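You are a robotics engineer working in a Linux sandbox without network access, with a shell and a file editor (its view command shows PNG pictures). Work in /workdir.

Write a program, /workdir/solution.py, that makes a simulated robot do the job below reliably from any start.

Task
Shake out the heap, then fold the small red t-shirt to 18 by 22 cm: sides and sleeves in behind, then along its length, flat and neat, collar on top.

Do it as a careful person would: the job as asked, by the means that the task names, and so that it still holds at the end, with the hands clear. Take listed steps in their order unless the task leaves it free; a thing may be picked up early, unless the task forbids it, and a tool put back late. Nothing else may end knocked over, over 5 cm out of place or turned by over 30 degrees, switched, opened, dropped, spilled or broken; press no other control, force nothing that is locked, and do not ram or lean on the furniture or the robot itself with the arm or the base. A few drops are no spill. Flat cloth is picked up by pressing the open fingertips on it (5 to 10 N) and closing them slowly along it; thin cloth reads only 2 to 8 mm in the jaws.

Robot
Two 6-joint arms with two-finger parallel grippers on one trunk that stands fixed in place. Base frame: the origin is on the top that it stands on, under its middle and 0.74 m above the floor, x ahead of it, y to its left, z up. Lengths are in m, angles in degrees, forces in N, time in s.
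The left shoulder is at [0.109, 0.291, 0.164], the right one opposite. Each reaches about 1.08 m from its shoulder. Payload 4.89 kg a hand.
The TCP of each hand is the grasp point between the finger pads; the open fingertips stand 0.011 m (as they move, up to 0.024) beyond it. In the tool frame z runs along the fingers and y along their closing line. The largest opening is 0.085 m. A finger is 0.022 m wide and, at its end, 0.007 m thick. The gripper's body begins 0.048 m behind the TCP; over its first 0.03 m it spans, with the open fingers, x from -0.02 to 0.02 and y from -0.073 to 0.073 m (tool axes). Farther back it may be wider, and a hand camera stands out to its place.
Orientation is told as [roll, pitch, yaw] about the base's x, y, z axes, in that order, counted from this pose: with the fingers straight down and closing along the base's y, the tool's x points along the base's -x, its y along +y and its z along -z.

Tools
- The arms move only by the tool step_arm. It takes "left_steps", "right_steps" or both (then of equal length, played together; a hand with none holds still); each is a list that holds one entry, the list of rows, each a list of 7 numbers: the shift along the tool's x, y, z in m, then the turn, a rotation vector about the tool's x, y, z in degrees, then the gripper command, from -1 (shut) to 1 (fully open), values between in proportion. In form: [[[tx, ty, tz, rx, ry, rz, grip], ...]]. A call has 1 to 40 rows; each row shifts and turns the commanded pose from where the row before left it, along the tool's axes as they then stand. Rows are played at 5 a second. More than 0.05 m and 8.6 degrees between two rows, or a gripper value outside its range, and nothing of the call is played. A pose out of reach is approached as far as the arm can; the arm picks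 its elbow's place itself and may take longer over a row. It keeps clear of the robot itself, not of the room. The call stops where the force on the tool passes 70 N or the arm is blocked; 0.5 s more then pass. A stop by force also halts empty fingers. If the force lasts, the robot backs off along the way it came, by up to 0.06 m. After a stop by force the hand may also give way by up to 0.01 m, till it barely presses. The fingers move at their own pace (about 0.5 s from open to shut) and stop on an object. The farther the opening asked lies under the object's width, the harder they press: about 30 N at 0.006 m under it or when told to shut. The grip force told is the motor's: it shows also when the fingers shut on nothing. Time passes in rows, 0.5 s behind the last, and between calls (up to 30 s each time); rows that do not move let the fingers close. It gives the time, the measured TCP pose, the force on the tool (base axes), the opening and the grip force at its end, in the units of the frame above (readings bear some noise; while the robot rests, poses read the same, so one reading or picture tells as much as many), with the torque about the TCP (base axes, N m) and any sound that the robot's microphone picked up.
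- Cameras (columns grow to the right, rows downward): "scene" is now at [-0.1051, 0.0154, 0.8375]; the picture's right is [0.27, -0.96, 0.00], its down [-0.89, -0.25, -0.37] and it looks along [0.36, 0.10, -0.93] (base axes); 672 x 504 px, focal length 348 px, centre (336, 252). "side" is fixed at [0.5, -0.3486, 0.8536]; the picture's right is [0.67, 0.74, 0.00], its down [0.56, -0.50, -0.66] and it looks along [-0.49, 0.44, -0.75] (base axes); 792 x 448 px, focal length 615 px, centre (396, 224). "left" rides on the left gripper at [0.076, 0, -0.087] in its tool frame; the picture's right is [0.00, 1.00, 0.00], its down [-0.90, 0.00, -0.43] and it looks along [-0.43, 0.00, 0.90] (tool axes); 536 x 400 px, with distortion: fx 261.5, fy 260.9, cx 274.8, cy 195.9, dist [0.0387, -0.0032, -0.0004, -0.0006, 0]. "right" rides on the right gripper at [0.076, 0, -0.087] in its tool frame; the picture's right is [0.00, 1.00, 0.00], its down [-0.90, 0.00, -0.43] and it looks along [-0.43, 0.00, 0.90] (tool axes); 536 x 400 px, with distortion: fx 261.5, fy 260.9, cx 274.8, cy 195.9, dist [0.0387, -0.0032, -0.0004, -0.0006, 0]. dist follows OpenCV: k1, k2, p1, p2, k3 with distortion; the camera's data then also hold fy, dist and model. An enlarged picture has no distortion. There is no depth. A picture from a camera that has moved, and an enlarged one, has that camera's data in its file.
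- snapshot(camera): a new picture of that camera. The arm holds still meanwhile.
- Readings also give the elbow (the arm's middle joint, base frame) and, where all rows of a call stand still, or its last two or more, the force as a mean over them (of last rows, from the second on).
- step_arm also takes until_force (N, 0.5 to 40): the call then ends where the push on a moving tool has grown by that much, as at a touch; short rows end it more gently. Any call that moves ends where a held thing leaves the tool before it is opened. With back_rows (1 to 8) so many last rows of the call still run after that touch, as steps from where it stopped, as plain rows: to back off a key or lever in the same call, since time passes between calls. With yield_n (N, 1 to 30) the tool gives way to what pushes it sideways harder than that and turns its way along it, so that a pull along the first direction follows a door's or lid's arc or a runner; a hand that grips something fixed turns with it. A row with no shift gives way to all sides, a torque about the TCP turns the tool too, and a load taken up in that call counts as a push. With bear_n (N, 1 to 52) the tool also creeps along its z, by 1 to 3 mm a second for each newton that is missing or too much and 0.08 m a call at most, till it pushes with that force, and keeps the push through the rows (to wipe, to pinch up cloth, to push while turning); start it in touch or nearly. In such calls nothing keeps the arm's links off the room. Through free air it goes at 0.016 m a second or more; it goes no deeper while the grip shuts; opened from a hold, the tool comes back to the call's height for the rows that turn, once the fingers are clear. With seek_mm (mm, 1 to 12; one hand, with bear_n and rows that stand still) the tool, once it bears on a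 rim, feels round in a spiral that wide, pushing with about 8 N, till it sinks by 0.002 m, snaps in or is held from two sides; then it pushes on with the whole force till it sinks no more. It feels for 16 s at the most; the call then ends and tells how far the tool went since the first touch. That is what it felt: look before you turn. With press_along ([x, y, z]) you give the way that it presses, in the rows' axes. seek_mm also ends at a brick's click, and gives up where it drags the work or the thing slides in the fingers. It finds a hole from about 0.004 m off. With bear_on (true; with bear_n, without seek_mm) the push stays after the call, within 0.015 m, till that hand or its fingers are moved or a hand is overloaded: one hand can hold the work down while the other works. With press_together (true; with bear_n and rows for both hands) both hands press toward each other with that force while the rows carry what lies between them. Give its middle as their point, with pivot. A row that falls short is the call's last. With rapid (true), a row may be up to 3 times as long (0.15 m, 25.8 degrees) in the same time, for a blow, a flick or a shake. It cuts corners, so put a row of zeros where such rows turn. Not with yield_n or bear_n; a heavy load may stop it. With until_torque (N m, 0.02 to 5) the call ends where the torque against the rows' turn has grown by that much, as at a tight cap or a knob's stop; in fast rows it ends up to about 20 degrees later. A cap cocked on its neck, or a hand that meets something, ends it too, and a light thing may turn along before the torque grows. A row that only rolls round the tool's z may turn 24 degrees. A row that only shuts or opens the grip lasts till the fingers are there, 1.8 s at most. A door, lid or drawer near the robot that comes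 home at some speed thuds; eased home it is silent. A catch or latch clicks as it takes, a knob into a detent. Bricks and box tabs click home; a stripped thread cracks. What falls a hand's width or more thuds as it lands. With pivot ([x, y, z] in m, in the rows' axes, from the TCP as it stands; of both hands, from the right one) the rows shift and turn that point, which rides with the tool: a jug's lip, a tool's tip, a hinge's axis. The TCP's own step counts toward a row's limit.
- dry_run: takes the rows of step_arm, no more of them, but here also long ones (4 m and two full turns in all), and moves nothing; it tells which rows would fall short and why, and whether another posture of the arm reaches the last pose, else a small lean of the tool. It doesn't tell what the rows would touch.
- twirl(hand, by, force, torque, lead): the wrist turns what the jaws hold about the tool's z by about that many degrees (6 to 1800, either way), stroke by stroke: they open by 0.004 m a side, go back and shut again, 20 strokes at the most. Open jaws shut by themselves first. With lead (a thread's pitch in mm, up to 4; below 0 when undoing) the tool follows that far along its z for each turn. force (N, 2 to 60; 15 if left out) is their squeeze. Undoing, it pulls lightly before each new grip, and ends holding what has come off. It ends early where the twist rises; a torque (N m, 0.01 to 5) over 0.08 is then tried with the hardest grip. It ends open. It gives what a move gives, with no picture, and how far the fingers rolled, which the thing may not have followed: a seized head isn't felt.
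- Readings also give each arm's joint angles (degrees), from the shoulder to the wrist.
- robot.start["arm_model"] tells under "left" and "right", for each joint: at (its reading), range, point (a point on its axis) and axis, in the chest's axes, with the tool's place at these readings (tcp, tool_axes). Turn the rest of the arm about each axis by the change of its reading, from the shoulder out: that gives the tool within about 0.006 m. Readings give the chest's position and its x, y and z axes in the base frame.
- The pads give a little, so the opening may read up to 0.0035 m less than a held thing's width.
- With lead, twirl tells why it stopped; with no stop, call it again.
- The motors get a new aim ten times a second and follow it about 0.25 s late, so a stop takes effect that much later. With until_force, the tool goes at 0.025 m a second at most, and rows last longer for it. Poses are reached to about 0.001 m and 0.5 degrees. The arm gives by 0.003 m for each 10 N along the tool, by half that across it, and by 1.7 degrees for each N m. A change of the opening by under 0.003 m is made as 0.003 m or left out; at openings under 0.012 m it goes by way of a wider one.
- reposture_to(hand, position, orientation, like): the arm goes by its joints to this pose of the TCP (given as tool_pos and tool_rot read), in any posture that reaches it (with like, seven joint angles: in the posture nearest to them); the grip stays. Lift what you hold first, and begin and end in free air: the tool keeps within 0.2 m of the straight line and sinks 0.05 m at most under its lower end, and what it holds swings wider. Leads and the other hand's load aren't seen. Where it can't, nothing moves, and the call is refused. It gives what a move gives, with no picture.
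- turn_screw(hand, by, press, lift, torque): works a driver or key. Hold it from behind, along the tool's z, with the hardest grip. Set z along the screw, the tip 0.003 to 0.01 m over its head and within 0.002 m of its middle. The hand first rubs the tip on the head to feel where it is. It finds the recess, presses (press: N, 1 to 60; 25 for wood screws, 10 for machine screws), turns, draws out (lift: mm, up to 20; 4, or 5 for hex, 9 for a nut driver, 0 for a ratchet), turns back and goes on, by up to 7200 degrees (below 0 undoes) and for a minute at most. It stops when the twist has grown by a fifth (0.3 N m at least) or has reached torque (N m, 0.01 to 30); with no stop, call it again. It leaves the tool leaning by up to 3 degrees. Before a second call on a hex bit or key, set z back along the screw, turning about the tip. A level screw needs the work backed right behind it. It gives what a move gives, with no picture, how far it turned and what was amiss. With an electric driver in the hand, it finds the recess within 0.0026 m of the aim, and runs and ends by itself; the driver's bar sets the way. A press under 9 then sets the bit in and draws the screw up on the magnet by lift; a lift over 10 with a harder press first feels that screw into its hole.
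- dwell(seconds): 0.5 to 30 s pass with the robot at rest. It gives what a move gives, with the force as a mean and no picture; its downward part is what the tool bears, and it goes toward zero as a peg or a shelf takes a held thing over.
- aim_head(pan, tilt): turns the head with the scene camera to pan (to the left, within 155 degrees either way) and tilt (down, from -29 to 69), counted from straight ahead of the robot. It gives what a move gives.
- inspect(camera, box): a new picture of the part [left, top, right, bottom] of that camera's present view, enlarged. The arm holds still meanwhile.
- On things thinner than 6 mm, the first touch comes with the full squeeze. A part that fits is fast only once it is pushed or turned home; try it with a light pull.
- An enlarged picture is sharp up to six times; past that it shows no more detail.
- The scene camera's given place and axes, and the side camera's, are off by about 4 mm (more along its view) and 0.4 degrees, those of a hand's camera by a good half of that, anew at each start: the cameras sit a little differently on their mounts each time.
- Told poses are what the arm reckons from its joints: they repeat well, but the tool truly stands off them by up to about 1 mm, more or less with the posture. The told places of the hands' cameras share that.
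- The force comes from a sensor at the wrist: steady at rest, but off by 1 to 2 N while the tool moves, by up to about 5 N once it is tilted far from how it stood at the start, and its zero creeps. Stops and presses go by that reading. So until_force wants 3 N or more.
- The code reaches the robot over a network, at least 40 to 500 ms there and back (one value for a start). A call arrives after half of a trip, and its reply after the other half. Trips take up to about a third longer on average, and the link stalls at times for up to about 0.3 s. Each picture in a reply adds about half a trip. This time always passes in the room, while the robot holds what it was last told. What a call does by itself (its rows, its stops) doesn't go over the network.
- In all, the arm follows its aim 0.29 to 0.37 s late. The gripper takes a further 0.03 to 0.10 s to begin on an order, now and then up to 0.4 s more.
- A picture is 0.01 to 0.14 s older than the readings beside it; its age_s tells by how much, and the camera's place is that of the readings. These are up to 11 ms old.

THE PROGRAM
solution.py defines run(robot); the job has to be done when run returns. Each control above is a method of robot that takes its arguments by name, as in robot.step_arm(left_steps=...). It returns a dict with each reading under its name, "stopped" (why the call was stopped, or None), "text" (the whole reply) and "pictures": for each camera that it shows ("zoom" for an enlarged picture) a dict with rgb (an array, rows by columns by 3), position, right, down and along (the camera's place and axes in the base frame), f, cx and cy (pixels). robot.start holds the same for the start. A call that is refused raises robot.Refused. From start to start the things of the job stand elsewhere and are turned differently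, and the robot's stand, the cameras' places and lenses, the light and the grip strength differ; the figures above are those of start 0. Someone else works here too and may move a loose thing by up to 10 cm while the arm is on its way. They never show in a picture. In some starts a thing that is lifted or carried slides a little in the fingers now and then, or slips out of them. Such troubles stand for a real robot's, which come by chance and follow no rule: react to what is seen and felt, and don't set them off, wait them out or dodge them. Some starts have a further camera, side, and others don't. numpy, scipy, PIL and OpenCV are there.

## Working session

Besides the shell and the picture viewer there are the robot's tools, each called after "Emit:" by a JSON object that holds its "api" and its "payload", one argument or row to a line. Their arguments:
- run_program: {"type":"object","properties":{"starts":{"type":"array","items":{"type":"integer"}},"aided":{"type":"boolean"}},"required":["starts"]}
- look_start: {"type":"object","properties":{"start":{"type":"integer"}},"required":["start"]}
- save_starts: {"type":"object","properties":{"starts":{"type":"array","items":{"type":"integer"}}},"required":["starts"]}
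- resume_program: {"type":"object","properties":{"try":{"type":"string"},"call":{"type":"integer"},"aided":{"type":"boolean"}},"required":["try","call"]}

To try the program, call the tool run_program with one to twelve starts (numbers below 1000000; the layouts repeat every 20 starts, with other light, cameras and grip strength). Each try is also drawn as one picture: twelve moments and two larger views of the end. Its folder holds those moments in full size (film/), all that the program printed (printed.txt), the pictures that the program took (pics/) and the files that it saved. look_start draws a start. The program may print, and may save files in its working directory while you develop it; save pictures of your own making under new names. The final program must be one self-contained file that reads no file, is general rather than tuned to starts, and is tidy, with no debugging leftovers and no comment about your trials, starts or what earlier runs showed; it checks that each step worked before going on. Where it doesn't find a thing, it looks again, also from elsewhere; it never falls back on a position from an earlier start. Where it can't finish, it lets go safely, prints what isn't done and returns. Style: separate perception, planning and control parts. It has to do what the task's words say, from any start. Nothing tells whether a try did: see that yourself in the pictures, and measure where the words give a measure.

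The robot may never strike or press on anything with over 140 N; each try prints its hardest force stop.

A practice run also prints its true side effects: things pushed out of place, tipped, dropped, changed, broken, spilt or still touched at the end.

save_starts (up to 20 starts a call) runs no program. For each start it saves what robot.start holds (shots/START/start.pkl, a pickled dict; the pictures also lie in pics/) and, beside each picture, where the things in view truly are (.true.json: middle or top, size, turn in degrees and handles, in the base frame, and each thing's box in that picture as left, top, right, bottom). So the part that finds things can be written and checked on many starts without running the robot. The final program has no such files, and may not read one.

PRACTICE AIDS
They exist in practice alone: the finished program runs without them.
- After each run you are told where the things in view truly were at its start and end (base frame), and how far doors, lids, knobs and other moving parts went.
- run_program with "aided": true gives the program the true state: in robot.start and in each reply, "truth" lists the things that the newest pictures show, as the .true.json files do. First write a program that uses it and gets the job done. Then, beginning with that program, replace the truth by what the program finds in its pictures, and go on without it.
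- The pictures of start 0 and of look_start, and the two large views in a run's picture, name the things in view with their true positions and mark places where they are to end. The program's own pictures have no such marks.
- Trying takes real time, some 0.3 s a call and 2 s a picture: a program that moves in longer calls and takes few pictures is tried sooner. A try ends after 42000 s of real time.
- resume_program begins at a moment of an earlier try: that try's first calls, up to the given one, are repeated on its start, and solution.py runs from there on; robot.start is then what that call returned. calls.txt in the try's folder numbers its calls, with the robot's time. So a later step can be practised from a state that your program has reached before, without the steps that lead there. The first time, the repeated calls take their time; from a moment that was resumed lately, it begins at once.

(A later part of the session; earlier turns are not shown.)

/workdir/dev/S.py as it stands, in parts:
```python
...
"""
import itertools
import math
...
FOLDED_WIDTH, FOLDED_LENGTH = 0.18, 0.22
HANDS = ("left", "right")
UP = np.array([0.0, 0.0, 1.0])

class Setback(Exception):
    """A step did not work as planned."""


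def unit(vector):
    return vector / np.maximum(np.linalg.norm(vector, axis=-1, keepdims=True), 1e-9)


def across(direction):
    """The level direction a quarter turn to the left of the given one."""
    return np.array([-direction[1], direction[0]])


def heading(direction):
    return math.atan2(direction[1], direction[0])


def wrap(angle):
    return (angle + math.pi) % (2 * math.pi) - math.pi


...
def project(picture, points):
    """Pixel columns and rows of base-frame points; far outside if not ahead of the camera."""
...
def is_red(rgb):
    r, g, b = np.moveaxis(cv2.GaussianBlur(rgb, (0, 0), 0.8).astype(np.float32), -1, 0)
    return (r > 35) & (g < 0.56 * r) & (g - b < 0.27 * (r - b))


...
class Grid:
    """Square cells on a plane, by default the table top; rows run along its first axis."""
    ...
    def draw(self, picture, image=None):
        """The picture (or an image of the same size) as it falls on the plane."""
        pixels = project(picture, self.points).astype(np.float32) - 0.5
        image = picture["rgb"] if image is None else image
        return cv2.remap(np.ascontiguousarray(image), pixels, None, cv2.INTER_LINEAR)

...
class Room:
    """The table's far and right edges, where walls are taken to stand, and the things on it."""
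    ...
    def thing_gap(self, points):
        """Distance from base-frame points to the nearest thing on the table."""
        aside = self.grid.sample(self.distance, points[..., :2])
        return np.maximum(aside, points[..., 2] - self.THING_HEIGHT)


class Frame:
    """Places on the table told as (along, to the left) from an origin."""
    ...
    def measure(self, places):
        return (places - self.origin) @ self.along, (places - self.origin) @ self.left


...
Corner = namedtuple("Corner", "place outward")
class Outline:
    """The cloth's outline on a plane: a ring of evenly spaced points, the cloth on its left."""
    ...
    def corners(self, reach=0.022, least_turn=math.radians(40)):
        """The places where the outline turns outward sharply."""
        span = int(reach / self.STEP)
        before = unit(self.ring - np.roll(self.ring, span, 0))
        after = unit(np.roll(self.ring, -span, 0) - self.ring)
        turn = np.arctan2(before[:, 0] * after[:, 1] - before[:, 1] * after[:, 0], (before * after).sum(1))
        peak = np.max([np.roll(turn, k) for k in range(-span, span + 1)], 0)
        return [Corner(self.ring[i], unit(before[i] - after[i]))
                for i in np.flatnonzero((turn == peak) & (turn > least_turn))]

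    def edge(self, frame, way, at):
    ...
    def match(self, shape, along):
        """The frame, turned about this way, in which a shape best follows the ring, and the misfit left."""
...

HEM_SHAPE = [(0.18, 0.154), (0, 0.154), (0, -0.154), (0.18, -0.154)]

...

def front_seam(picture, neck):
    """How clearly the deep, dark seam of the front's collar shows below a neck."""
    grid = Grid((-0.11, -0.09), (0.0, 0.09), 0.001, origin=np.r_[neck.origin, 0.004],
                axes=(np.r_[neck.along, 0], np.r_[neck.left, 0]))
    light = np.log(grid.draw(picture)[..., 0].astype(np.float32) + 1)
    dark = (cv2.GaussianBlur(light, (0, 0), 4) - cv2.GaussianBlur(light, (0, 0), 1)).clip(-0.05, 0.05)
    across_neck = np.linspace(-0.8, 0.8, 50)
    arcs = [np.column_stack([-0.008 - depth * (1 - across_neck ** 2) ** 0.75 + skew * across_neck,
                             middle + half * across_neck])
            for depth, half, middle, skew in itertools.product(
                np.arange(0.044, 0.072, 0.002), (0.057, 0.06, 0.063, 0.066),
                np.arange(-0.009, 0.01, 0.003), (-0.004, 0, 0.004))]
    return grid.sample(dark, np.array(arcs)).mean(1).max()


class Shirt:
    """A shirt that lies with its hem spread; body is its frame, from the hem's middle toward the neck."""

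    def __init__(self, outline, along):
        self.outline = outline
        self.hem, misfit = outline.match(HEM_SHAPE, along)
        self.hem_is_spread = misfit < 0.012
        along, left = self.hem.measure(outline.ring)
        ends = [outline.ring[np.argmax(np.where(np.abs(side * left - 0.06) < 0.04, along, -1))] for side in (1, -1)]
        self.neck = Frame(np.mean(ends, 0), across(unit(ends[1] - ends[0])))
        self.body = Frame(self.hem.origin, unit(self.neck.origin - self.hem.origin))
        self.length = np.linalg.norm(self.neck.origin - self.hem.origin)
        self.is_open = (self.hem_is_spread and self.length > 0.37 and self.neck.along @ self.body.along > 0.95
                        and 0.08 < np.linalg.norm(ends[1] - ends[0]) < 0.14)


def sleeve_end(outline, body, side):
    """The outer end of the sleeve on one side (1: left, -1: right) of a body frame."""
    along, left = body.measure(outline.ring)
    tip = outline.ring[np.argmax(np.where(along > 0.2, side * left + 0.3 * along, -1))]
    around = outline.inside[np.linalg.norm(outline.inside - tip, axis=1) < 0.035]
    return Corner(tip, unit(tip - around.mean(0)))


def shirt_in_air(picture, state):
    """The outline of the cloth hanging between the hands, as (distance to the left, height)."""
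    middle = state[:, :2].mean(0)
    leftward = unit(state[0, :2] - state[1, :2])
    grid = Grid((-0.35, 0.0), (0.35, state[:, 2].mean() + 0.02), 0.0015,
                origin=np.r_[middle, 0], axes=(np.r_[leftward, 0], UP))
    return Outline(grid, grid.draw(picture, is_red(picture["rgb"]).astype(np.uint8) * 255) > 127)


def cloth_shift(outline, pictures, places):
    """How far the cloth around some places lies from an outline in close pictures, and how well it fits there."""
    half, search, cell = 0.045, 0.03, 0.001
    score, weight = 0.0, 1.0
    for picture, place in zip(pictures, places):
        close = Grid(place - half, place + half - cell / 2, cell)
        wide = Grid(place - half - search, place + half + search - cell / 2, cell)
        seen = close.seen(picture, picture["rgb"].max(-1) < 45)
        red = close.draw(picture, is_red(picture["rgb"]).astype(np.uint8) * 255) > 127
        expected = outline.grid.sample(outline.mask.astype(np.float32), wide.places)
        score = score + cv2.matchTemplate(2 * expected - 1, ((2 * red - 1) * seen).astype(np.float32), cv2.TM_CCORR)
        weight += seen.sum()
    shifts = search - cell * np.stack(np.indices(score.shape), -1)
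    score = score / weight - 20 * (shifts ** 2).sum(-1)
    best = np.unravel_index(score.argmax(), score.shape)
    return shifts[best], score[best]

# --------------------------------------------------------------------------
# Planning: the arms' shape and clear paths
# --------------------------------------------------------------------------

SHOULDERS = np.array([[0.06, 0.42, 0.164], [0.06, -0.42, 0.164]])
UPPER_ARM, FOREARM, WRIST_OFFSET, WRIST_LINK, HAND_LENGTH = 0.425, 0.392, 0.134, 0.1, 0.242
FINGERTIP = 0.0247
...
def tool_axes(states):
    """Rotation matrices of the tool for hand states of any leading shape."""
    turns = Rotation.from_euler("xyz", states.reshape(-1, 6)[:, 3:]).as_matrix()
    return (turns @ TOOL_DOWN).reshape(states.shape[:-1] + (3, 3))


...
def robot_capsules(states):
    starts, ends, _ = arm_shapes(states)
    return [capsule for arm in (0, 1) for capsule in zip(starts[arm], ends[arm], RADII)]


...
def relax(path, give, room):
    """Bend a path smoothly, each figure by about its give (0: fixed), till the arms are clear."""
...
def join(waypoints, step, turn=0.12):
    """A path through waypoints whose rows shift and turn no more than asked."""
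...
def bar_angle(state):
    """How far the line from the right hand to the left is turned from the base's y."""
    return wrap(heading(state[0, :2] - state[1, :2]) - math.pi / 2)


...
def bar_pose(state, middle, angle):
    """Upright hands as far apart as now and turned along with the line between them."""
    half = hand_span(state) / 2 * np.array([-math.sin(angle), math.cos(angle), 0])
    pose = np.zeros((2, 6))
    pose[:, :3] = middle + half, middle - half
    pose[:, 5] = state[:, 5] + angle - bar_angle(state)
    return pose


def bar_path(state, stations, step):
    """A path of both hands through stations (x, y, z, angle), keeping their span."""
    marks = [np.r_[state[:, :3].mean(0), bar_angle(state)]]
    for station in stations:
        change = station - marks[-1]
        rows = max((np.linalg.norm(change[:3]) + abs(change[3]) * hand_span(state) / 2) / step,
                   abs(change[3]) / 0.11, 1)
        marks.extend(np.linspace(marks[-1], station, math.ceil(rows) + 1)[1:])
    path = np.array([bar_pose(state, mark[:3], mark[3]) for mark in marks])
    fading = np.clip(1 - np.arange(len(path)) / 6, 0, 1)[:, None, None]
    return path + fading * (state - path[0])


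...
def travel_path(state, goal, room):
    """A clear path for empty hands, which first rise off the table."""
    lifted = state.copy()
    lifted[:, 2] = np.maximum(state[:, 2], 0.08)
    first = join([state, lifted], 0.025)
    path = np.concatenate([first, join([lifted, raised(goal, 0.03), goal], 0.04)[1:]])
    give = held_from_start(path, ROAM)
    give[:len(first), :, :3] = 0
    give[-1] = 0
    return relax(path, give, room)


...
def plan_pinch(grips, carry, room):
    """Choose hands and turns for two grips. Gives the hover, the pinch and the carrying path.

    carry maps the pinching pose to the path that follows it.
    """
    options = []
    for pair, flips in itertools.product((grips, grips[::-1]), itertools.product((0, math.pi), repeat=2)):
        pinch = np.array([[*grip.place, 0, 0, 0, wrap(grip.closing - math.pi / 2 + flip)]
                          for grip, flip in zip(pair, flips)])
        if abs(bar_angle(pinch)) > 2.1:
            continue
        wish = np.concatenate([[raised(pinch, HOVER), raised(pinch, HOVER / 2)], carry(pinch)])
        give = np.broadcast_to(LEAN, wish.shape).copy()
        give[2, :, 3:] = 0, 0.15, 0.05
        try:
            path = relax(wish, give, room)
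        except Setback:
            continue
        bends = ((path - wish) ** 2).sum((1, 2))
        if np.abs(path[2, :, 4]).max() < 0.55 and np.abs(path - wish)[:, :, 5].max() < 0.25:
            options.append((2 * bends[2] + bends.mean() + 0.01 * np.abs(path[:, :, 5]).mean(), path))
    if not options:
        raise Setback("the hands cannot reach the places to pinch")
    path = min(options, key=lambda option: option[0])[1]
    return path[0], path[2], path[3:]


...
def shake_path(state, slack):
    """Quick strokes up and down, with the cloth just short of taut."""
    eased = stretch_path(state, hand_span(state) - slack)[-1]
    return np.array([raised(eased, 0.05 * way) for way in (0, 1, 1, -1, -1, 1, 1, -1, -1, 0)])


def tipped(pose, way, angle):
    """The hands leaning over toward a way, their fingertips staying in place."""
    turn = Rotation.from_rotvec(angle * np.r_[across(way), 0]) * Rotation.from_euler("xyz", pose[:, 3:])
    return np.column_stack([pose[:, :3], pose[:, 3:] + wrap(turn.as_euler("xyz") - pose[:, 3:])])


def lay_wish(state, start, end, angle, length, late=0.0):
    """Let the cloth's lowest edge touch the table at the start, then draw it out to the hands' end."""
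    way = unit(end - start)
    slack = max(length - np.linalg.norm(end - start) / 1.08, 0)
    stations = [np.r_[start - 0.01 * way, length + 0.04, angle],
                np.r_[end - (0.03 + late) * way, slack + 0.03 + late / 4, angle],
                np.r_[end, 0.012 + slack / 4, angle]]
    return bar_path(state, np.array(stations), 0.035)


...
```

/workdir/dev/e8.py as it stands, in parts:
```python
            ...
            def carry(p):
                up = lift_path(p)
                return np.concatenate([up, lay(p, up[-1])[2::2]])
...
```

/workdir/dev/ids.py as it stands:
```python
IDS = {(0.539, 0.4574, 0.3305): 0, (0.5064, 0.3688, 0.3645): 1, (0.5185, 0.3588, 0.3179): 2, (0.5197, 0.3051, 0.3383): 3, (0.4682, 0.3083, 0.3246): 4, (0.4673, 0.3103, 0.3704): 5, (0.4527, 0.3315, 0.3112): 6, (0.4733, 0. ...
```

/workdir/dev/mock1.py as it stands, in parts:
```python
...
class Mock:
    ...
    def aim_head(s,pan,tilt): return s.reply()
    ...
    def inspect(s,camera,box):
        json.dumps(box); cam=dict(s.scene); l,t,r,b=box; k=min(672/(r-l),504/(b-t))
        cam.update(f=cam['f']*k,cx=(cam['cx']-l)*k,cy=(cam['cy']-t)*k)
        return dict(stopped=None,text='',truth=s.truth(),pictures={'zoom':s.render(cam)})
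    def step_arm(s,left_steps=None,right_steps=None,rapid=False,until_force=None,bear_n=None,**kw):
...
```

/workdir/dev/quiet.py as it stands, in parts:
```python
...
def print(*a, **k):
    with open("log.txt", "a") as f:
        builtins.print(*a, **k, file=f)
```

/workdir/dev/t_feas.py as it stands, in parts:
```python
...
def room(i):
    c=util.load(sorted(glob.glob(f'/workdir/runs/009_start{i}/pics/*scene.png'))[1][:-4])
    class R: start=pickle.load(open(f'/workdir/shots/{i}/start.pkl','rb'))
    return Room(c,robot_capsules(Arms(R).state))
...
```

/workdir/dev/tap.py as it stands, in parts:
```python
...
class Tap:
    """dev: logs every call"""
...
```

View /workdir/dev/v.jpg

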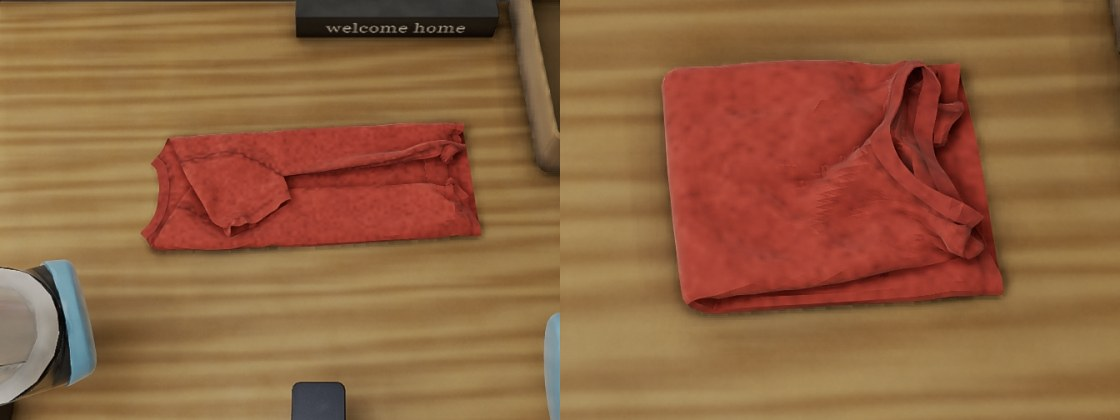

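```bash
cd /workdir; cp -r src src_old_010; grep -h "^span\|^hang" runs/010_start*/log.txt | paste - - | awk '{printf "%.2f/%s/%.2f ", $2,$3,$6}'; echo
python3 - <<'E'
import re
p='/workdir/src/p0.py'; s=open(p).read()
s=s.replace('''class Setback(Exception):
    """A step did not work as planned."""
''','''class Setback(Exception):
    """A step did not work as planned."""


class Miss(Setback):
    """The hands did not take the cloth along, and it lies about as it did."""


class Slip(Setback):
    """The cloth has left a hand."""
''')
open(p,'w').write(s)

p='/workdir/src/p1.py'; s=open(p).read()
s=s.replace('''        """The places where the outline turns outward sharply."""''','''        """The places where the outline turns outward sharply, and at least its four sharpest bends."""''')
s=s.replace('''        return [Corner(self.ring[i], unit(before[i] - after[i]))
                for i in np.flatnonzero((turn == peak) & (turn > least_turn))]
''','''        least_turn = min(least_turn, np.sort(turn[turn == peak])[-4:][0])
        return [Corner(self.ring[i], unit(before[i] - after[i]))
                for i in np.flatnonzero((turn == peak) & (turn >= least_turn))]
''')
a=s.index('HEM_SHAPE = '); b=s.index('def front_seam')
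s=s[:a]+'''def red_outline(picture, grid):
    return Outline(grid, grid.draw(picture, is_red(picture["rgb"]).astype(np.uint8) * 255) > 127)


def shirt_on_table(picture, room):
    outline = red_outline(picture, Grid((-0.1, room.right), (room.far + 0.02, 0.55), 0.0015))
    pixels = project(picture, np.column_stack([outline.ring, np.zeros(len(outline.ring))]))
    if (pixels < 4).any() or (pixels > np.array(picture["rgb"].shape[1::-1]) - 4).any():
        raise Setback("the shirt is only partly in view")
    return outline


def hanging_length(picture, state):
    """How far the cloth hangs down between the hands."""
    height = state[:, 2].mean()
    grid = Grid((-0.35, 0.0), (0.35, height + 0.02), 0.0015, origin=np.r_[state[:, :2].mean(0), 0],
                axes=(np.r_[unit(state[0, :2] - state[1, :2]), 0], UP))
    return height - red_outline(picture, grid).ring[:, 1].min()


'''+s[b:]
a=s.index('class Shirt:'); b=s.index('def cloth_shift')
s=s[:a]+'''def sleeve_end(outline, body, side):
    """The outer end of the sleeve on one side (1: left, -1: right) of a body frame."""
    along, left = body.measure(outline.ring)
    tip = outline.ring[np.argmax(np.where(along > 0.2, side * left + 0.3 * along, -1))]
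    around = outline.inside[np.linalg.norm(outline.inside - tip, axis=1) < 0.035]
    return Corner(tip, unit(tip - around.mean(0)))


class Shirt:
    """What an outline and its picture tell of an unfolded shirt; body runs from the hem's middle to the neck."""

    HEM_SHAPE = [(0.18, 0.154), (0, 0.154), (0, -0.154), (0.18, -0.154)]

    def __init__(self, outline, picture, likely_along):
        fits = [outline.match(self.HEM_SHAPE, way)
                for way in (likely_along, across(likely_along), -across(likely_along), -likely_along)]
        self.hem, misfit = fits[0] if fits[0][1] < 0.012 else min(fits, key=lambda fit: fit[1])
        self.hem_is_spread = misfit < 0.012
        along, left = self.hem.measure(outline.ring)
        ends = [outline.ring[np.argmax(np.where(np.abs(side * left - 0.06) < 0.04, along, -1))] for side in (1, -1)]
        neck = Frame(np.mean(ends, 0), across(unit(ends[1] - ends[0])))
        self.body = Frame(self.hem.origin, unit(neck.origin - self.hem.origin))
        length = np.linalg.norm(neck.origin - self.hem.origin)
        self.is_open = (self.hem_is_spread and length > 0.37 and neck.along @ self.body.along > 0.95
                        and 0.08 < np.linalg.norm(ends[1] - ends[0]) < 0.14)
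        self.is_face_down = self.is_open and front_seam(picture, neck) < 0.025
        sleeves = [side * self.body.measure(sleeve_end(outline, self.body, side).place)[1] for side in (1, -1)]
        self.is_smooth = self.is_open and length > 0.405 and min(sleeves) > 0.2


def packet_size(outline, body):
    """Width and length of the folded shirt, and the share of that rectangle which it fills."""
    _, sides, angle = cv2.minAreaRect(outline.ring.astype(np.float32))
    lengthwise = abs(math.cos(math.radians(angle) - heading(body.along))) > math.sqrt(0.5)
    width, length = sides[::-1] if lengthwise else sides
    return width, length, outline.area / (width * length)


'''+s[b:]
open(p,'w').write(s)
E
cat > src/p2b.py <<'E'

# --------------------------------------------------------------------------
# Planning: where to grip
# --------------------------------------------------------------------------

# closing: the heading of the jaws' line; rest: the height at which a fold lays this grip down.
Grip = namedtuple("Grip", "place closing rest", defaults=[0.0])
Fold = namedtuple("Fold", "grips line inward opening sweep")

LIFT_OPENING = 0.04
SIDE_OPENING, SIDE_SWEEP = 0.034, 0.03
LENGTH_OPENING, LENGTH_SWEEP = 0.04, 0.06
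# A fold's edge comes to lie this far inside the line that the hands swing over.
SIDE_ROLL, LENGTH_ROLL = 0.003, 0.012


def corner_grips(outline, last_held, depth):
    """Pairs of grips at corners, best first: far apart, and far from the line that the cloth last hung from."""
    def promise(pair):
        places = np.array([corner.place for corner in pair])
        aside = 0 if last_held is None else (places - last_held[0]) @ across(unit(last_held[1] - last_held[0]))
        return np.linalg.norm(places[0] - places[1]) + 1.5 * np.abs(aside).max()

    pairs = sorted(itertools.combinations(outline.corners(), 2), key=promise, reverse=True)
    return [[Grip(corner.place - (0.015 + depth) * corner.outward, heading(across(corner.outward)))
             for corner in pair] for pair in pairs]


def hem_grips(outline, hem, depth):
    grips = []
    for side in (1, -1):
        left = side * (outline.edge(hem, side * hem.left, hem.place(0.025, 0)) - 0.012 - depth)
        low = -outline.edge(hem, -hem.along, hem.place(0, left - side * 0.006))
        grips.append(Grip(hem.place(low + 0.014 + depth, left), heading(hem.along)))
    return grips


def drawn_in(place, inward, room):
    """A place moved onto the cloth as far as the jaws need to clear the wall and the things."""
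    for shift in np.arange(0, 0.03, 0.002):
        jaw = np.r_[place + (shift - 0.04) * inward, 0.08]
        if room.thing_gap(jaw[None])[0] > 0.034 and jaw[0] < room.far - 0.046:
            break
    return place + shift * inward


def side_reach(outline, body, side):
    """How far the trunk of the shirt reaches out to one side."""
    return np.median([outline.edge(body, side * body.left, body.place(along, 0))
                      for along in np.linspace(0.04, 0.34, 7)])


def side_fold(side, outline, body, room, depth):
    """Fold one side in by its sleeve's end and its corner of the hem."""
    out = side * body.left
    other = side_reach(outline, body, -side)
    other_is_in = other < 0.12
    half = FOLDED_WIDTH - other if other_is_in else FOLDED_WIDTH / 2
    sleeve = sleeve_end(outline, body, side)
    edge = outline.edge(body, out, body.place(0.025, 0))
    low = -outline.edge(body, -body.along, body.place(0, side * (edge - 0.025)))
    places = (sleeve.place - (0.014 + depth) * unit(sleeve.outward + out),
              body.place(low + 0.016 + depth, side * (edge - 0.01 - depth)))
    grips = [Grip(drawn_in(place, -out, room), heading(out), rest)
             for place, rest in zip(places, (0.018 if other_is_in else 0.012, 0.01))]
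    return Fold(grips, body.place(0, side * (half + SIDE_ROLL)), -out, SIDE_OPENING, SIDE_SWEEP)


def length_fold(outline, body, room, depth):
    """Fold the shoulders, taken on both sides of the collar, over onto the hem."""
    middle = (side_reach(outline, body, 1) - side_reach(outline, body, -1)) / 2
    grips = []
    for side in (1, -1):
        top = outline.edge(body, body.along, body.place(0, middle + side * 0.063))
        grips.append(Grip(body.place(top - 0.012 - depth, middle + side * 0.068), heading(body.along), 0.02))
    low = np.percentile(body.measure(outline.ring)[0], 5)
    return Fold(grips, body.place(low + FOLDED_LENGTH + LENGTH_ROLL, 0), -body.along, LENGTH_OPENING, LENGTH_SWEEP)


# --------------------------------------------------------------------------
# Planning: moves with the cloth
# --------------------------------------------------------------------------

PARK = np.array([[0.45, 0.41, 0.22], [0.45, -0.30, 0.22]])
HANG = np.array([0.40, 0.05, 0.52])
HOVER = 0.09
SWEEP_ROWS = 5
HEM_SPAN, SHIRT_LENGTH = 0.32, 0.41
LEAN = np.array([0.0, 0.0, 0.0, 0.4, 0.4, 0.06])
ROAM = np.array([0.06, 0.06, 0.03, 0.4, 0.4, 0.3])
LAY_START, LAY_END, LAY_EARLY, LAY_REST, LAY_SWEEP = 0.33, -0.16, 0.4, 0.008, 0.04
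SIDE_TILT, FOLD_SLACK = 0.0, (0.0, 0.0)


def first_possible(plan, options):
    """The plan for the first of the options that the arms can carry out."""
    for option in options:
        try:
            return plan(option)
        except Setback:
            continue
    raise Setback("the arms cannot reach where they have to")


def raised(state, height):
    return state + np.r_[0, 0, height, 0, 0, 0]


def bar_angle(state):
    """How far the line from the right hand to the left is turned from the base's y."""
    return wrap(heading(state[0, :2] - state[1, :2]) - math.pi / 2)


def hand_span(state):
    return np.linalg.norm(state[0, :2] - state[1, :2])


def bar_pose(state, middle, angle):
    """Upright hands as far apart as now and turned along with the line between them."""
    half = hand_span(state) / 2 * np.array([-math.sin(angle), math.cos(angle), 0])
    pose = np.zeros((2, 6))
    pose[:, :3] = middle + half, middle - half
    pose[:, 5] = state[:, 5] + angle - bar_angle(state)
    return pose


def bar_path(state, stations, step):
    """A path of both hands through stations (x, y, z, angle), keeping their span."""
    marks = [np.r_[state[:, :3].mean(0), bar_angle(state)]]
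    for station in stations:
        change = station - marks[-1]
        rows = max((np.linalg.norm(change[:3]) + abs(change[3]) * hand_span(state) / 2) / step,
                   abs(change[3]) / 0.11, 1)
        marks.extend(np.linspace(marks[-1], station, math.ceil(rows) + 1)[1:])
    path = np.array([bar_pose(state, mark[:3], mark[3]) for mark in marks])
    fading = np.clip(1 - np.arange(len(path)) / 6, 0, 1)[:, None, None]
    return path + fading * (state - path[0])


def held_from_start(path, give):
    give = np.broadcast_to(give, path.shape).copy()
    give[0] = 0
    return give


def travel_path(state, goal, room):
    """A clear path for empty hands, which first rise off the table."""
    lifted = state.copy()
    lifted[:, 2] = np.maximum(state[:, 2], 0.08)
    first = join([state, lifted], 0.025)
    path = np.concatenate([first, join([lifted, raised(goal, 0.03), goal], 0.04)[1:]])
    give = held_from_start(path, ROAM)
    give[:len(first), :, :3] = 0
    give[-1] = 0
    return relax(path, give, room)


def park_pose(state, room):
    pose = np.column_stack([PARK, np.zeros((2, 2)), state[:, 5].clip(-1.6, 1.6)])
    return relax(pose[None], ROAM, room)[0]


def set_down_path(state, holding, room):
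    """Lower hanging cloth onto the middle of the table, and cloth that is held low where it is."""
    goal = park_pose(state, room) if state[:, 2].max() > 0.25 else state.copy()
    goal[holding] = state[holding]
    if state[:, 2].max() > 0.25:
        goal[holding, :2] += HANG[:2] - [0.05, 0] - state[holding, :2].mean(0)
    goal[holding, 2] = np.minimum(state[holding, 2], 0.04)
    path = join([state, goal], 0.03)
    return relax(path, held_from_start(path, ROAM), room)


def plan_pinch(grips, carry, room):
    """Choose hands and turns for two grips. Gives the path from hovering over them to the end of the carrying.

    carry maps the pinching pose and the grips, left hand first, to the path that begins there.
    """
    options = []
    for pair, flips in itertools.product((grips, grips[::-1]), itertools.product((0, math.pi), repeat=2)):
        pinch = np.array([[*grip.place, 0, 0, 0, wrap(grip.closing - math.pi / 2 + flip)]
                          for grip, flip in zip(pair, flips)])
        if abs(bar_angle(pinch)) > 2.1:
            continue
        wish = np.concatenate([[raised(pinch, HOVER), raised(pinch, HOVER / 2)], carry(pinch, pair)])
        give = np.broadcast_to(LEAN, wish.shape).copy()
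        give[2, :, 3:] = 0, 0.15, 0.05
        try:
            path = relax(wish, give, room)
        except Setback:
            continue
        bends = ((path - wish) ** 2).sum((1, 2))
        if np.abs(path[2, :, 4]).max() < 0.55 and np.abs(path - wish)[:, :, 5].max() < 0.25:
            options.append((2 * bends[2] + bends.mean() + 0.01 * np.abs(path[:, :, 5]).mean(), path))
    if not options:
        raise Setback("the hands cannot reach the places to pinch")
    return np.delete(min(options, key=lambda option: option[0])[1], 1, axis=0)


def with_sweep(path, way, length):
    """The path with last rows in which the opened fingers go on and wipe out the pleat that they held."""
    shifts = np.linspace(0, length, SWEEP_ROWS + 1)[1:, None, None] * np.r_[way, 0, 0, 0, 0]
    return np.concatenate([path, path[-1] + shifts])


def lift_path(pinch):
    start = np.r_[pinch[:, :2].mean(0), 0.05, bar_angle(pinch)]
    return bar_path(pinch, [start, np.r_[HANG, 0]], 0.04)


def stretch_path(state, span):
    half = (span - hand_span(state)) / 2 * np.r_[unit(state[0, :3] - state[1, :3]), 0, 0, 0]
    return join([state, state + [half, -half]], 0.005)


def shake_path(state):
    """Quick strokes up and down, with the cloth just short of taut."""
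    eased = stretch_path(state, hand_span(state) - 0.008)[-1]
    return np.array([raised(eased, 0.05 * way) for way in (0, 1, 1, -1, -1, 1, 1, -1, -1, 0)])


def lay_wish(state, start, end, angle, length, sweep, early=0.4):
    """Let the cloth's lowest edge touch the table at the start, then draw it out to the hands' end."""
    way = unit(end - start)
    first, last = np.r_[start - 0.01 * way, length + 0.04, angle], np.r_[end - 0.03 * way, 0.03, angle]
    stations = [first, first + (last - first) * [early, early, 0.4, 0], last, np.r_[end, LAY_REST, angle]]
    return with_sweep(bar_path(state, np.array(stations), 0.035), way, sweep)


def lengthwise_lays(state, angles, length, room):
    """Ways to lay hanging cloth from left to right, the longest run first."""
    x = min(room.far - 0.32, 0.36)
    start = LAY_START + min(length - SHIRT_LENGTH, 0)
    return [lay_wish(state, np.array([x, start - cut]), np.array([x, LAY_END]), angle, length, LAY_SWEEP, LAY_EARLY)
            for cut in (0, 0.03, 0.06) for angle in angles]


def crosswise_lays(state, length, room):
    """Ways to lay hanging cloth away from the robot, the longest run first."""
    end = np.array([min(room.far - 0.14, 0.53), 0.04])
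    length = np.clip(length, 0.27, 0.33)
    return [lay_wish(state, end - [length + 0.03 - cut, 0], end, 0, length - cut, 0) for cut in (0, 0.04, 0.08)]


def lay_path(wish, room):
    give = held_from_start(wish, LEAN)
    give[1:, :, :2] = 0.004
    return relax(wish, give, room)


def hem_lay_angle(pinch, hem, turn_over):
    """The turn of the hands' line with which a shirt taken by its hem is laid on the other face, or the same."""
    ahead = -across(unit(pinch[0, :2] - pinch[1, :2]))
    return math.copysign(math.pi / 2, hem.along @ ahead) * (-1 if turn_over else 1)


def hem_carry(pinch, hem, turn_over, room):
    """The lift by the hem, with a sketch of the laying that is to follow."""
    lift = lift_path(pinch)
    taut = stretch_path(lift[-1], HEM_SPAN)[-1]
    lay = lengthwise_lays(taut, [hem_lay_angle(pinch, hem, turn_over)], SHIRT_LENGTH, room)[0]
    return np.concatenate([lift, lay[2::2]])


def tipped(pose, way, angle):
    """The hands leaning over toward a way, their fingertips staying in place."""
    turn = Rotation.from_rotvec(angle * np.r_[across(way), 0]) * Rotation.from_euler("xyz", pose[:, 3:])
    return np.column_stack([pose[:, :3], pose[:, 3:] + wrap(turn.as_euler("xyz") - pose[:, 3:])])


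def fold_path(pinch, grips, fold):
    """Arches that carry both grips over a fold's line.

    The pinch has gathered some cloth, so the flap is that much shorter than the way to the line.
    """
    gathered = fold.opening / 2
    flap = (fold.line - pinch[:, :2]) @ fold.inward - gathered
    rest = np.array([grip.rest for grip in grips])
    path = []
    for share in np.linspace(0, 1, math.ceil(max(math.pi * flap.max() / 0.028, 10)) + 1):
        pose, begun = pinch.copy(), min(1, 4 * share)
        slack = FOLD_SLACK[int(share > 0.5)]
        ahead = (1 - slack) * (1 - math.cos(math.pi * share)) + slack * 2 * share
        pose[:, :2] += (gathered * begun + flap * ahead)[:, None] * fold.inward
        pose[:, 2] = 0.85 * flap * math.sin(math.pi * share) + rest * begun
        path.append(tipped(pose, fold.inward, SIDE_TILT * share * (fold.opening == SIDE_OPENING)))
    return with_sweep(np.array(path), fold.inward, fold.sweep)


def plan_fold(fold, room):
    return plan_pinch(fold.grips, lambda pinch, grips: fold_path(pinch, grips, fold), room)
E
cat > src/p3.py <<'E'

# --------------------------------------------------------------------------
# Control
# --------------------------------------------------------------------------

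OPEN_WIDTH = 0.085
COMPLIANCE = np.array([0.00015, 0.00015, 0.0003])


class Arms:
    """Plays paths on the robot and keeps track of where the hands were told to be."""

    def __init__(self, robot):
        self.robot = robot
        self.state = np.zeros((2, 6))
        self.opening = OPEN_WIDTH
        self.read(robot.start)

    def read(self, reply):
        """Take in a reply's readings. Gives how far the hands are from where they were sent."""
        widths = np.array([reply[hand + "_grip_width"] for hand in HANDS])
        self.holding = (widths > 0.0005) & (self.opening == 0)
        forces = np.array([reply[hand + "_contact_force"] for hand in HANDS])
        poses = np.array([[*reply[hand + "_tool_pos"], *np.radians(reply[hand + "_tool_rot"])] for hand in HANDS])
        poses[:, :3] += FINGERTIP * tool_axes(poses)[:, :, 2] - COMPLIANCE * forces
        off = np.column_stack([poses[:, :3] - self.state[:, :3], wrap(poses[:, 3:] - self.state[:, 3:])])
        # The told orientation is truer than a reading under load, unless the hand was stopped.
        off[np.abs(off[:, 3:]).max(1) < 0.025, 3:] = 0
        self.state = self.state + off
        return np.linalg.norm(off[:, :3], axis=1).max()

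    def steps(self, poses, openings):
        """The rows of step_arm for both hands: shifts and turns along the tool's own axes."""
        poses = np.concatenate([self.state[None], poses])
        axes = tool_axes(poses)
        tcp = poses[..., :3] - FINGERTIP * axes[..., 2]
        steps = {}
        for arm, hand in enumerate(HANDS):
            back = axes[:-1, arm].transpose(0, 2, 1)
            shifts = np.einsum("nij,nj->ni", back, np.diff(tcp[:, arm], axis=0))
            turns = Rotation.from_matrix(back @ axes[1:, arm]).as_rotvec(degrees=True)
            grips = np.clip(2 * openings / OPEN_WIDTH - 1, -1, 1)
            steps[hand + "_steps"] = [np.column_stack([shifts, turns, grips]).tolist()]
        return steps

    def play(self, path, openings=None, **options):
        """Move along a path, to its end or to a touch that was asked for."""
        openings = np.broadcast_to(self.opening if openings is None else openings, len(path))
        share = 3 if options.get("rapid") else 1
        rows, state = [], self.state
        for goal, opening in zip(path, openings):
            rows += [(pose, opening) for pose in join([state, goal], 0.049 * share, 0.144 * share)[1:]]
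            state = goal
        for first in range(0, len(rows), 40):
            poses, gaps = map(np.array, zip(*rows[first:first + 40]))
            try:
                reply = self.robot.step_arm(**self.steps(poses, gaps), **options)
            except self.robot.Refused as refusal:
                raise Setback(f"a move was refused: {refusal}") from refusal
            self.state, self.opening = poses[-1], gaps[-1]
            missed, stop = self.read(reply), reply["stopped"]
            if stop and "until_force" in options and "as much as was asked" in stop:
                return
            if stop:
                raise (Slip if "left the tool" in stop else Setback)(stop)
            if missed > 0.03:
                raise Setback("a hand fell short of its path")

    def row_of(self, path):
        """The row of a path that the hands are nearest to."""
        return np.linalg.norm(path[..., :3] - self.state[:, :3], axis=-1).sum(1).argmin()

    def play_on(self, path):
        """Play what is left of a path, even if the cloth slips out meanwhile."""
        for _ in range(len(HANDS) + 1):
            with contextlib.suppress(Slip):
                return self.play(path[self.row_of(path):])

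    def travel(self, goal, room, opening=None):
        self.play(travel_path(self.state, goal, room)[1:], opening)

    def pinch(self, pose, thickness):
        """Press the open fingertips on cloth about this thick and close them slowly."""
        self.play(join([self.state, raised(pose, thickness + 0.01)], 0.03)[1:])
        self.play(join([self.state, raised(pose, -0.004)], 0.005)[1:], until_force=4)
        openings = np.r_[self.opening, np.linspace(self.opening, 0, 5)]
        self.play([self.state] * len(openings), openings, bear_n=6)

    def release(self, opening):
        self.play([self.state] * 2, opening)

    def sweep_off(self, sweep, opening):
        self.release(0.016)
        self.play(sweep, opening)


class Cameras:
    """The head's camera and those on the hands."""

    AIMS = ((0, 58), (0, 68), (25, 62), (-25, 62))

    def __init__(self, robot):
        self.robot = robot
        self.aim = self.whole = None

    def snapshot(self, camera):
        return self.robot.snapshot(camera=camera)["pictures"][camera]

    def turn_head(self, aim):
        if aim != self.aim:
            self.robot.aim_head(pan=aim[0], tilt=aim[1])
            self.aim, self.whole = aim, self.snapshot("scene")

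    def enlarged(self, points):
        """A new, enlarged picture of the head's camera that takes in these points."""
        self.turn_head(self.AIMS[0])
        pixels = project(self.whole, points)
        size = self.whole["rgb"].shape[1::-1]
        box = np.r_[pixels.min(0).clip(0, size), pixels.max(0).clip(0, size)].round().astype(int)
        return self.robot.inspect(camera="scene", box=box.tolist())["pictures"]["zoom"]

    def search(self, read):
        """What read makes of the first whole picture that suits it, looking one way after another."""
        for aim in self.AIMS:
            self.aim = None
            self.turn_head(aim)
            try:
                return read(self.whole)
            except Setback as setback:
                last = setback
        raise last

    def find_shirt(self, room):
        """The outline of the shirt on the table, and the picture that shows it."""
        def read(picture):
            return shirt_on_table(picture, room), picture

        try:
            return read(self.enlarged([[x, y, 0] for x in (0.03, room.far) for y in (-0.28, 0.36)]))
        except Setback:
            return self.search(read)
E
cat > src/p4.py <<'E'


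# --------------------------------------------------------------------------
# The job
# --------------------------------------------------------------------------

MOST_LIFTS = 14
SIZE_TOLERANCE = 0.025
# Seen aslant, the packet's near side adds about this much to its width.
SEEN_SIDE = 0.01


class Job:
    """The steps in their order, each with the look that tells whether it worked."""

    def __init__(self, robot):
        self.arms, self.cameras = Arms(robot), Cameras(robot)
        self.room = self.cameras.search(lambda picture: Room(picture, robot_capsules(self.arms.state)))
        self.outline = self.picture = self.last_held = None
        self.likely_along = np.array([1.0, 0.0])
        self.lifts = self.misses = 0
        self.left_to_do = []

    def park(self):
        self.arms.travel(park_pose(self.arms.state, self.room), self.room)

    def look(self):
        self.park()
        self.outline, self.picture = self.cameras.find_shirt(self.room)

    def let_go(self):
        """Set down what the hands hold and open them."""
        if self.arms.holding.any():
            with contextlib.suppress(Setback):
                self.arms.play_on(set_down_path(self.arms.state, self.arms.holding, self.room))
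        if self.arms.opening == 0:
            self.arms.release(LIFT_OPENING)

    @property
    def depth(self):
        """How much farther in the cloth is gripped after misses."""
        return 0.004 * (self.misses % 4)

    def take(self, path, opening, thickness):
        """Pinch as planned, corrected by the hands' own view. Gives the path that begins at the pinch."""
        self.arms.travel(path[0], self.room, opening)
        pictures = [self.cameras.snapshot(hand) for hand in HANDS]
        shift, fit = cloth_shift(self.outline, pictures, path[1, :, :2])
        if fit > 0.7:
            path = path + np.r_[shift, 0, 0, 0, 0]
        elif not self.misses:
            raise Miss("the shirt is not where it was seen")
        self.arms.pinch(path[1], thickness)
        if not self.arms.holding.all():
            self.arms.release(opening)
            raise Miss("a hand has pinched no cloth")
        return path[1:]

    def shake(self, path, widest):
        """Lift the cloth, draw it taut and shake it. Gives how far it hangs down."""
        self.lifts += 1
        self.arms.play(path[1:np.argmax(path[:, 0, 2]) + 1])
        self.arms.play(stretch_path(self.arms.state, widest)[1:], until_force=3)
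        self.arms.play(shake_path(self.arms.state), rapid=True)
        if not self.arms.holding.all():
            raise Slip("the shirt has left a hand")
        view = [[HANG[0], HANG[1] + side * 0.3, z] for side in (1, -1) for z in (0.0, HANG[2] + 0.02)]
        return hanging_length(self.cameras.enlarged(view), self.arms.state)

    def lay(self, wishes):
        path = first_possible(lambda wish: lay_path(wish, self.room), wishes)
        self.arms.play(path[1:-SWEEP_ROWS])
        self.last_held = self.arms.state[:, :2]
        self.arms.sweep_off(path[-SWEEP_ROWS:], 0.03)
        self.likely_along = np.array([1.0, 0.0] if abs(bar_angle(path[-1])) < 1 else [0.0, 1.0])
        self.misses = 0

    def lift_by_corners(self):
        pairs = corner_grips(self.outline, self.last_held, self.depth)[self.misses // 4:]
        path = first_possible(lambda grips: plan_pinch(grips, lambda pinch, _: lift_path(pinch), self.room), pairs)
        length = self.shake(self.take(path, LIFT_OPENING, 0.015), 0.54)
        wishes = crosswise_lays(self.arms.state, length, self.room)
        if hand_span(self.arms.state) < 0.36 and length > 0.33:
            angles = (math.pi / 2, -math.pi / 2)
            wishes = lengthwise_lays(self.arms.state, angles, min(length, 0.45), self.room) + wishes
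        self.lay(wishes)

    def lift_by_hem(self, hem, turn_over):
        path = plan_pinch(hem_grips(self.outline, hem, self.depth),
                          lambda pinch, _: hem_carry(pinch, hem, turn_over, self.room), self.room)
        path = self.take(path, LIFT_OPENING, 0.005)
        length = self.shake(path, HEM_SPAN + 0.04)
        angles = [hem_lay_angle(path[0], hem, turn_over)]
        self.lay(lengthwise_lays(self.arms.state, angles, SHIRT_LENGTH, self.room)
                 + crosswise_lays(self.arms.state, length, self.room))

    def can_fold_sides(self, body):
        try:
            for side in (1, -1):
                plan_fold(side_fold(side, self.outline, body, self.room, 0), self.room)
        except Setback:
            return False
        return True

    def shake_out(self):
        """Lift, shake and lay the shirt till it lies open on its front. Gives its body frame."""
        lifts_before, hem_tries, smoothings = self.lifts, 0, 0
        self.misses = 0
        while self.misses < 10:
            self.look()
            shirt = Shirt(self.outline, self.picture, self.likely_along)
            if shirt.is_face_down and self.lifts > lifts_before:
                settled = shirt.is_smooth or smoothings >= 2 or self.lifts >= MOST_LIFTS
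                if settled and self.can_fold_sides(shirt.body):
                    return shirt.body
                smoothings += 1
            if self.lifts >= MOST_LIFTS:
                break
            by_hem = shirt.hem_is_spread and hem_tries < 3
            hem_tries = 0 if not by_hem or shirt.is_open and not self.misses else hem_tries + 1
            try:
                if by_hem:
                    self.lift_by_hem(shirt.hem, turn_over=not shirt.is_face_down)
                else:
                    self.lift_by_corners()
            except Setback as setback:
                print("Trying again:", setback)
                self.misses += 1
                self.let_go()
        raise Setback("the shirt could not be laid open")

    def carry_over(self, fold):
        """Take a flap over its line; if it slips on the way there, take it back."""
        path = self.take(plan_fold(fold, self.room), fold.opening, 0.015)
        arch, sweep = path[:-SWEEP_ROWS], path[-SWEEP_ROWS:]
        try:
            self.arms.play(arch[1:])
        except Slip as slip:
            if self.arms.row_of(arch) < 0.75 * len(arch):
                self.arms.play_on(np.concatenate([arch[:0:-1], [raised(arch[0], 0.006)]]))
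                self.arms.sweep_off(with_sweep(self.arms.state[None], -fold.inward, 0.005)[1:], 0.03)
                raise Miss("the cloth has slipped") from slip
            self.arms.play_on(arch)
        self.arms.sweep_off(sweep, 0.016 + fold.sweep / 4)

    def look_for(self, ring, body, tolerance):
        """Look for a shirt with this outline, wherever it now lies. Gives its body frame."""
        self.look()
        shape = np.column_stack(body.measure(np.vstack([ring, ring[:1]])))
        body, misfit = self.outline.match(shape, body.along)
        if misfit > tolerance:
            raise Setback("the shirt has not the shape that it should have")
        return body

    def fold(self, choose, body):
        """Make one fold and check it. Gives the body frame as it then lies."""
        for self.misses in range(4):
            fold, ring = choose(self.outline, body, self.room, self.depth), self.outline.ring
            try:
                self.carry_over(fold)
                return self.look_for(ring[(ring - fold.line) @ fold.inward > 0], body, 0.012)
            except Miss as miss:
                print("Trying again:", miss)
                body = self.look_for(ring, body, 0.018)
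        raise Setback("the cloth could not be taken over the fold")

    def check_packet(self, body):
        width, length, filled = packet_size(self.outline, body)
        width -= SEEN_SIDE
        size = f"{100 * width:.1f} by {100 * length:.1f} cm"
        if max(abs(width - FOLDED_WIDTH), abs(length - FOLDED_LENGTH)) > SIZE_TOLERANCE or filled < 0.85:
            raise Setback(f"the packet measures {size} and fills {filled:.0%} of that")
        print("The shirt is folded to", size)

    def attempt(self):
        self.left_to_do = ["shake out", "fold one side in", "fold the other side in", "fold along the length"]
        body = self.shake_out()
        for choose in (functools.partial(side_fold, 1), functools.partial(side_fold, -1), length_fold):
            del self.left_to_do[0]
            body = self.fold(choose, body)
        self.check_packet(body)


def run(robot):
    try:
        job = Job(robot)
    except Setback as setback:
        print("Nothing is done:", setback)
        return
    for _ in range(4):
        try:
            return job.attempt()
        except Setback as setback:
            print("Setback:", setback)
            with contextlib.suppress(Setback):
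                job.let_go()
                job.park()
        if job.lifts >= MOST_LIFTS:
            break
    print("Not done:", ", ".join(job.left_to_do))
E
sed -i 's/^import itertools$/import contextlib\nimport functools\nimport itertools/' src/p0.py
cat > dev/build.sh <<'E'
#!/bin/bash
# build.sh extra files...  -> solution.py (dev build); no arguments: the final file
cd /workdir; cat src/p0.py src/p1.py src/p2a.py src/p2b.py src/p3.py src/p4.py > dev/S.py
if [ $# = 0 ]; then cp dev/S.py solution.py; else cat dev/S.py dev/quiet.py dev/ids.py "$@" > solution.py; fi
E
cat > dev/log.py <<'E'

# dev: logging around the real functions
def _wrap(name, show):
    f = globals()[name]
    def g(*a, **k):
        t = time.process_time(); r = f(*a, **k); print(name, show(r, *a), "cpu %.1f" % (time.process_time() - t)); return r
    globals()[name] = g
_wrap("cloth_shift", lambda r, *a: (r[0].round(4).tolist(), round(float(r[1]), 3)))
_wrap("plan_pinch", lambda r, *a: (r[1, :, :2].round(4).tolist(), np.degrees(r[1, :, 3:]).round().tolist(), "end", r[-6, :, :3].round(3).tolist(), np.degrees(r[-6, :, 3:]).round().tolist(), "lean", np.degrees(np.abs(r[:, :, 3:5]).max()).round()))
_wrap("lay_path", lambda r, w, *a: (r[-6, :, :3].round(3).tolist(), np.degrees(r[-6, :, 3:]).round().tolist(), "ymax", w[:, :, 1].mean(1).max().round(3), "lean", np.degrees(np.abs(r[:, :, 3:5]).max()).round()))
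_wrap("hanging_length", lambda r, p, st: (round(r, 3), "span", hand_span(st).round(3)))
_wrap("front_seam", lambda r, *a: round(float(r), 4))
_wrap("packet_size", lambda r, *a: np.round(r, 4).tolist())
_Shirt = Shirt
class Shirt(_Shirt):
    def __init__(s, o, pic, al):
        _Shirt.__init__(s, o, pic, al)
        print("shirt", "hem" * int(s.hem_is_spread), "open" * int(s.is_open), "down" * int(s.is_face_down), "smooth" * int(s.is_smooth), s.body.origin.round(3), s.body.along.round(3),
              "len %.3f area %.4f" % (s.body.measure(o.ring)[0].max(), o.area), [np.round(s.body.measure(sleeve_end(o, s.body, k).place), 3).tolist() for k in (1, -1)])
_look_for = Job.look_for
def look_for(s, ring, body, tol):
    try:
        return _look_for(s, ring, body, tol)
    finally:
        b, m = s.outline.match(np.column_stack(body.measure(np.vstack([ring, ring[:1]]))), body.along)
        E = lambda k: [round(1000 * s.outline.edge(b, k * b.left, b.place(a, 0))) for a in (0.03, 0.1, 0.17, 0.25, 0.33) if a < b.measure(s.outline.ring)[0].max() - 0.02]
        print("look_for misfit %.4f" % m, "moved", np.round(body.measure(b.origin), 3), "turn %.1f" % math.degrees(heading(b.along) - heading(body.along)), "edges", E(1), E(-1), "along", np.percentile(b.measure(s.outline.ring)[0], [0, 5, 95, 100]).round(3))
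Job.look_for = look_for
_run = run
def run(robot):
    i = IDS.get(tuple(robot.start["left_tool_pos"]))
    if "variant" in globals(): variant(i)
    _run(Tap(robot))
E
cat > dev/v13.py <<'E'

def variant(i):
    global LAY_EARLY, LAY_REST, LAY_SWEEP, SIDE_TILT, SIDE_SWEEP, FOLD_SLACK
    # early, rest, lay sweep, side tilt, side sweep, slack
    V = {0: (0.4, 0.007, 0.04, 0, 0.03, (0, 0)),
         1: (0.55, 0.007, 0.04, 0, 0.03, (1, 0)),
         2: (0.55, 0.010, 0.04, 0, 0.03, (1, 1)),
         3: (0.4, 0.010, 0.04, 25, 0.03, (1, 0)),
         4: (0.65, 0.007, 0.04, 25, 0.03, (1, 1)),
         5: (0.4, 0.005, 0.04, 0, 0.045, (1, 1)),
         6: (0.55, 0.005, 0.04, 0, 0.045, (1, 0)),
         7: (0.4, 0.007, 0.055, 0, 0.015, (1, 0)),
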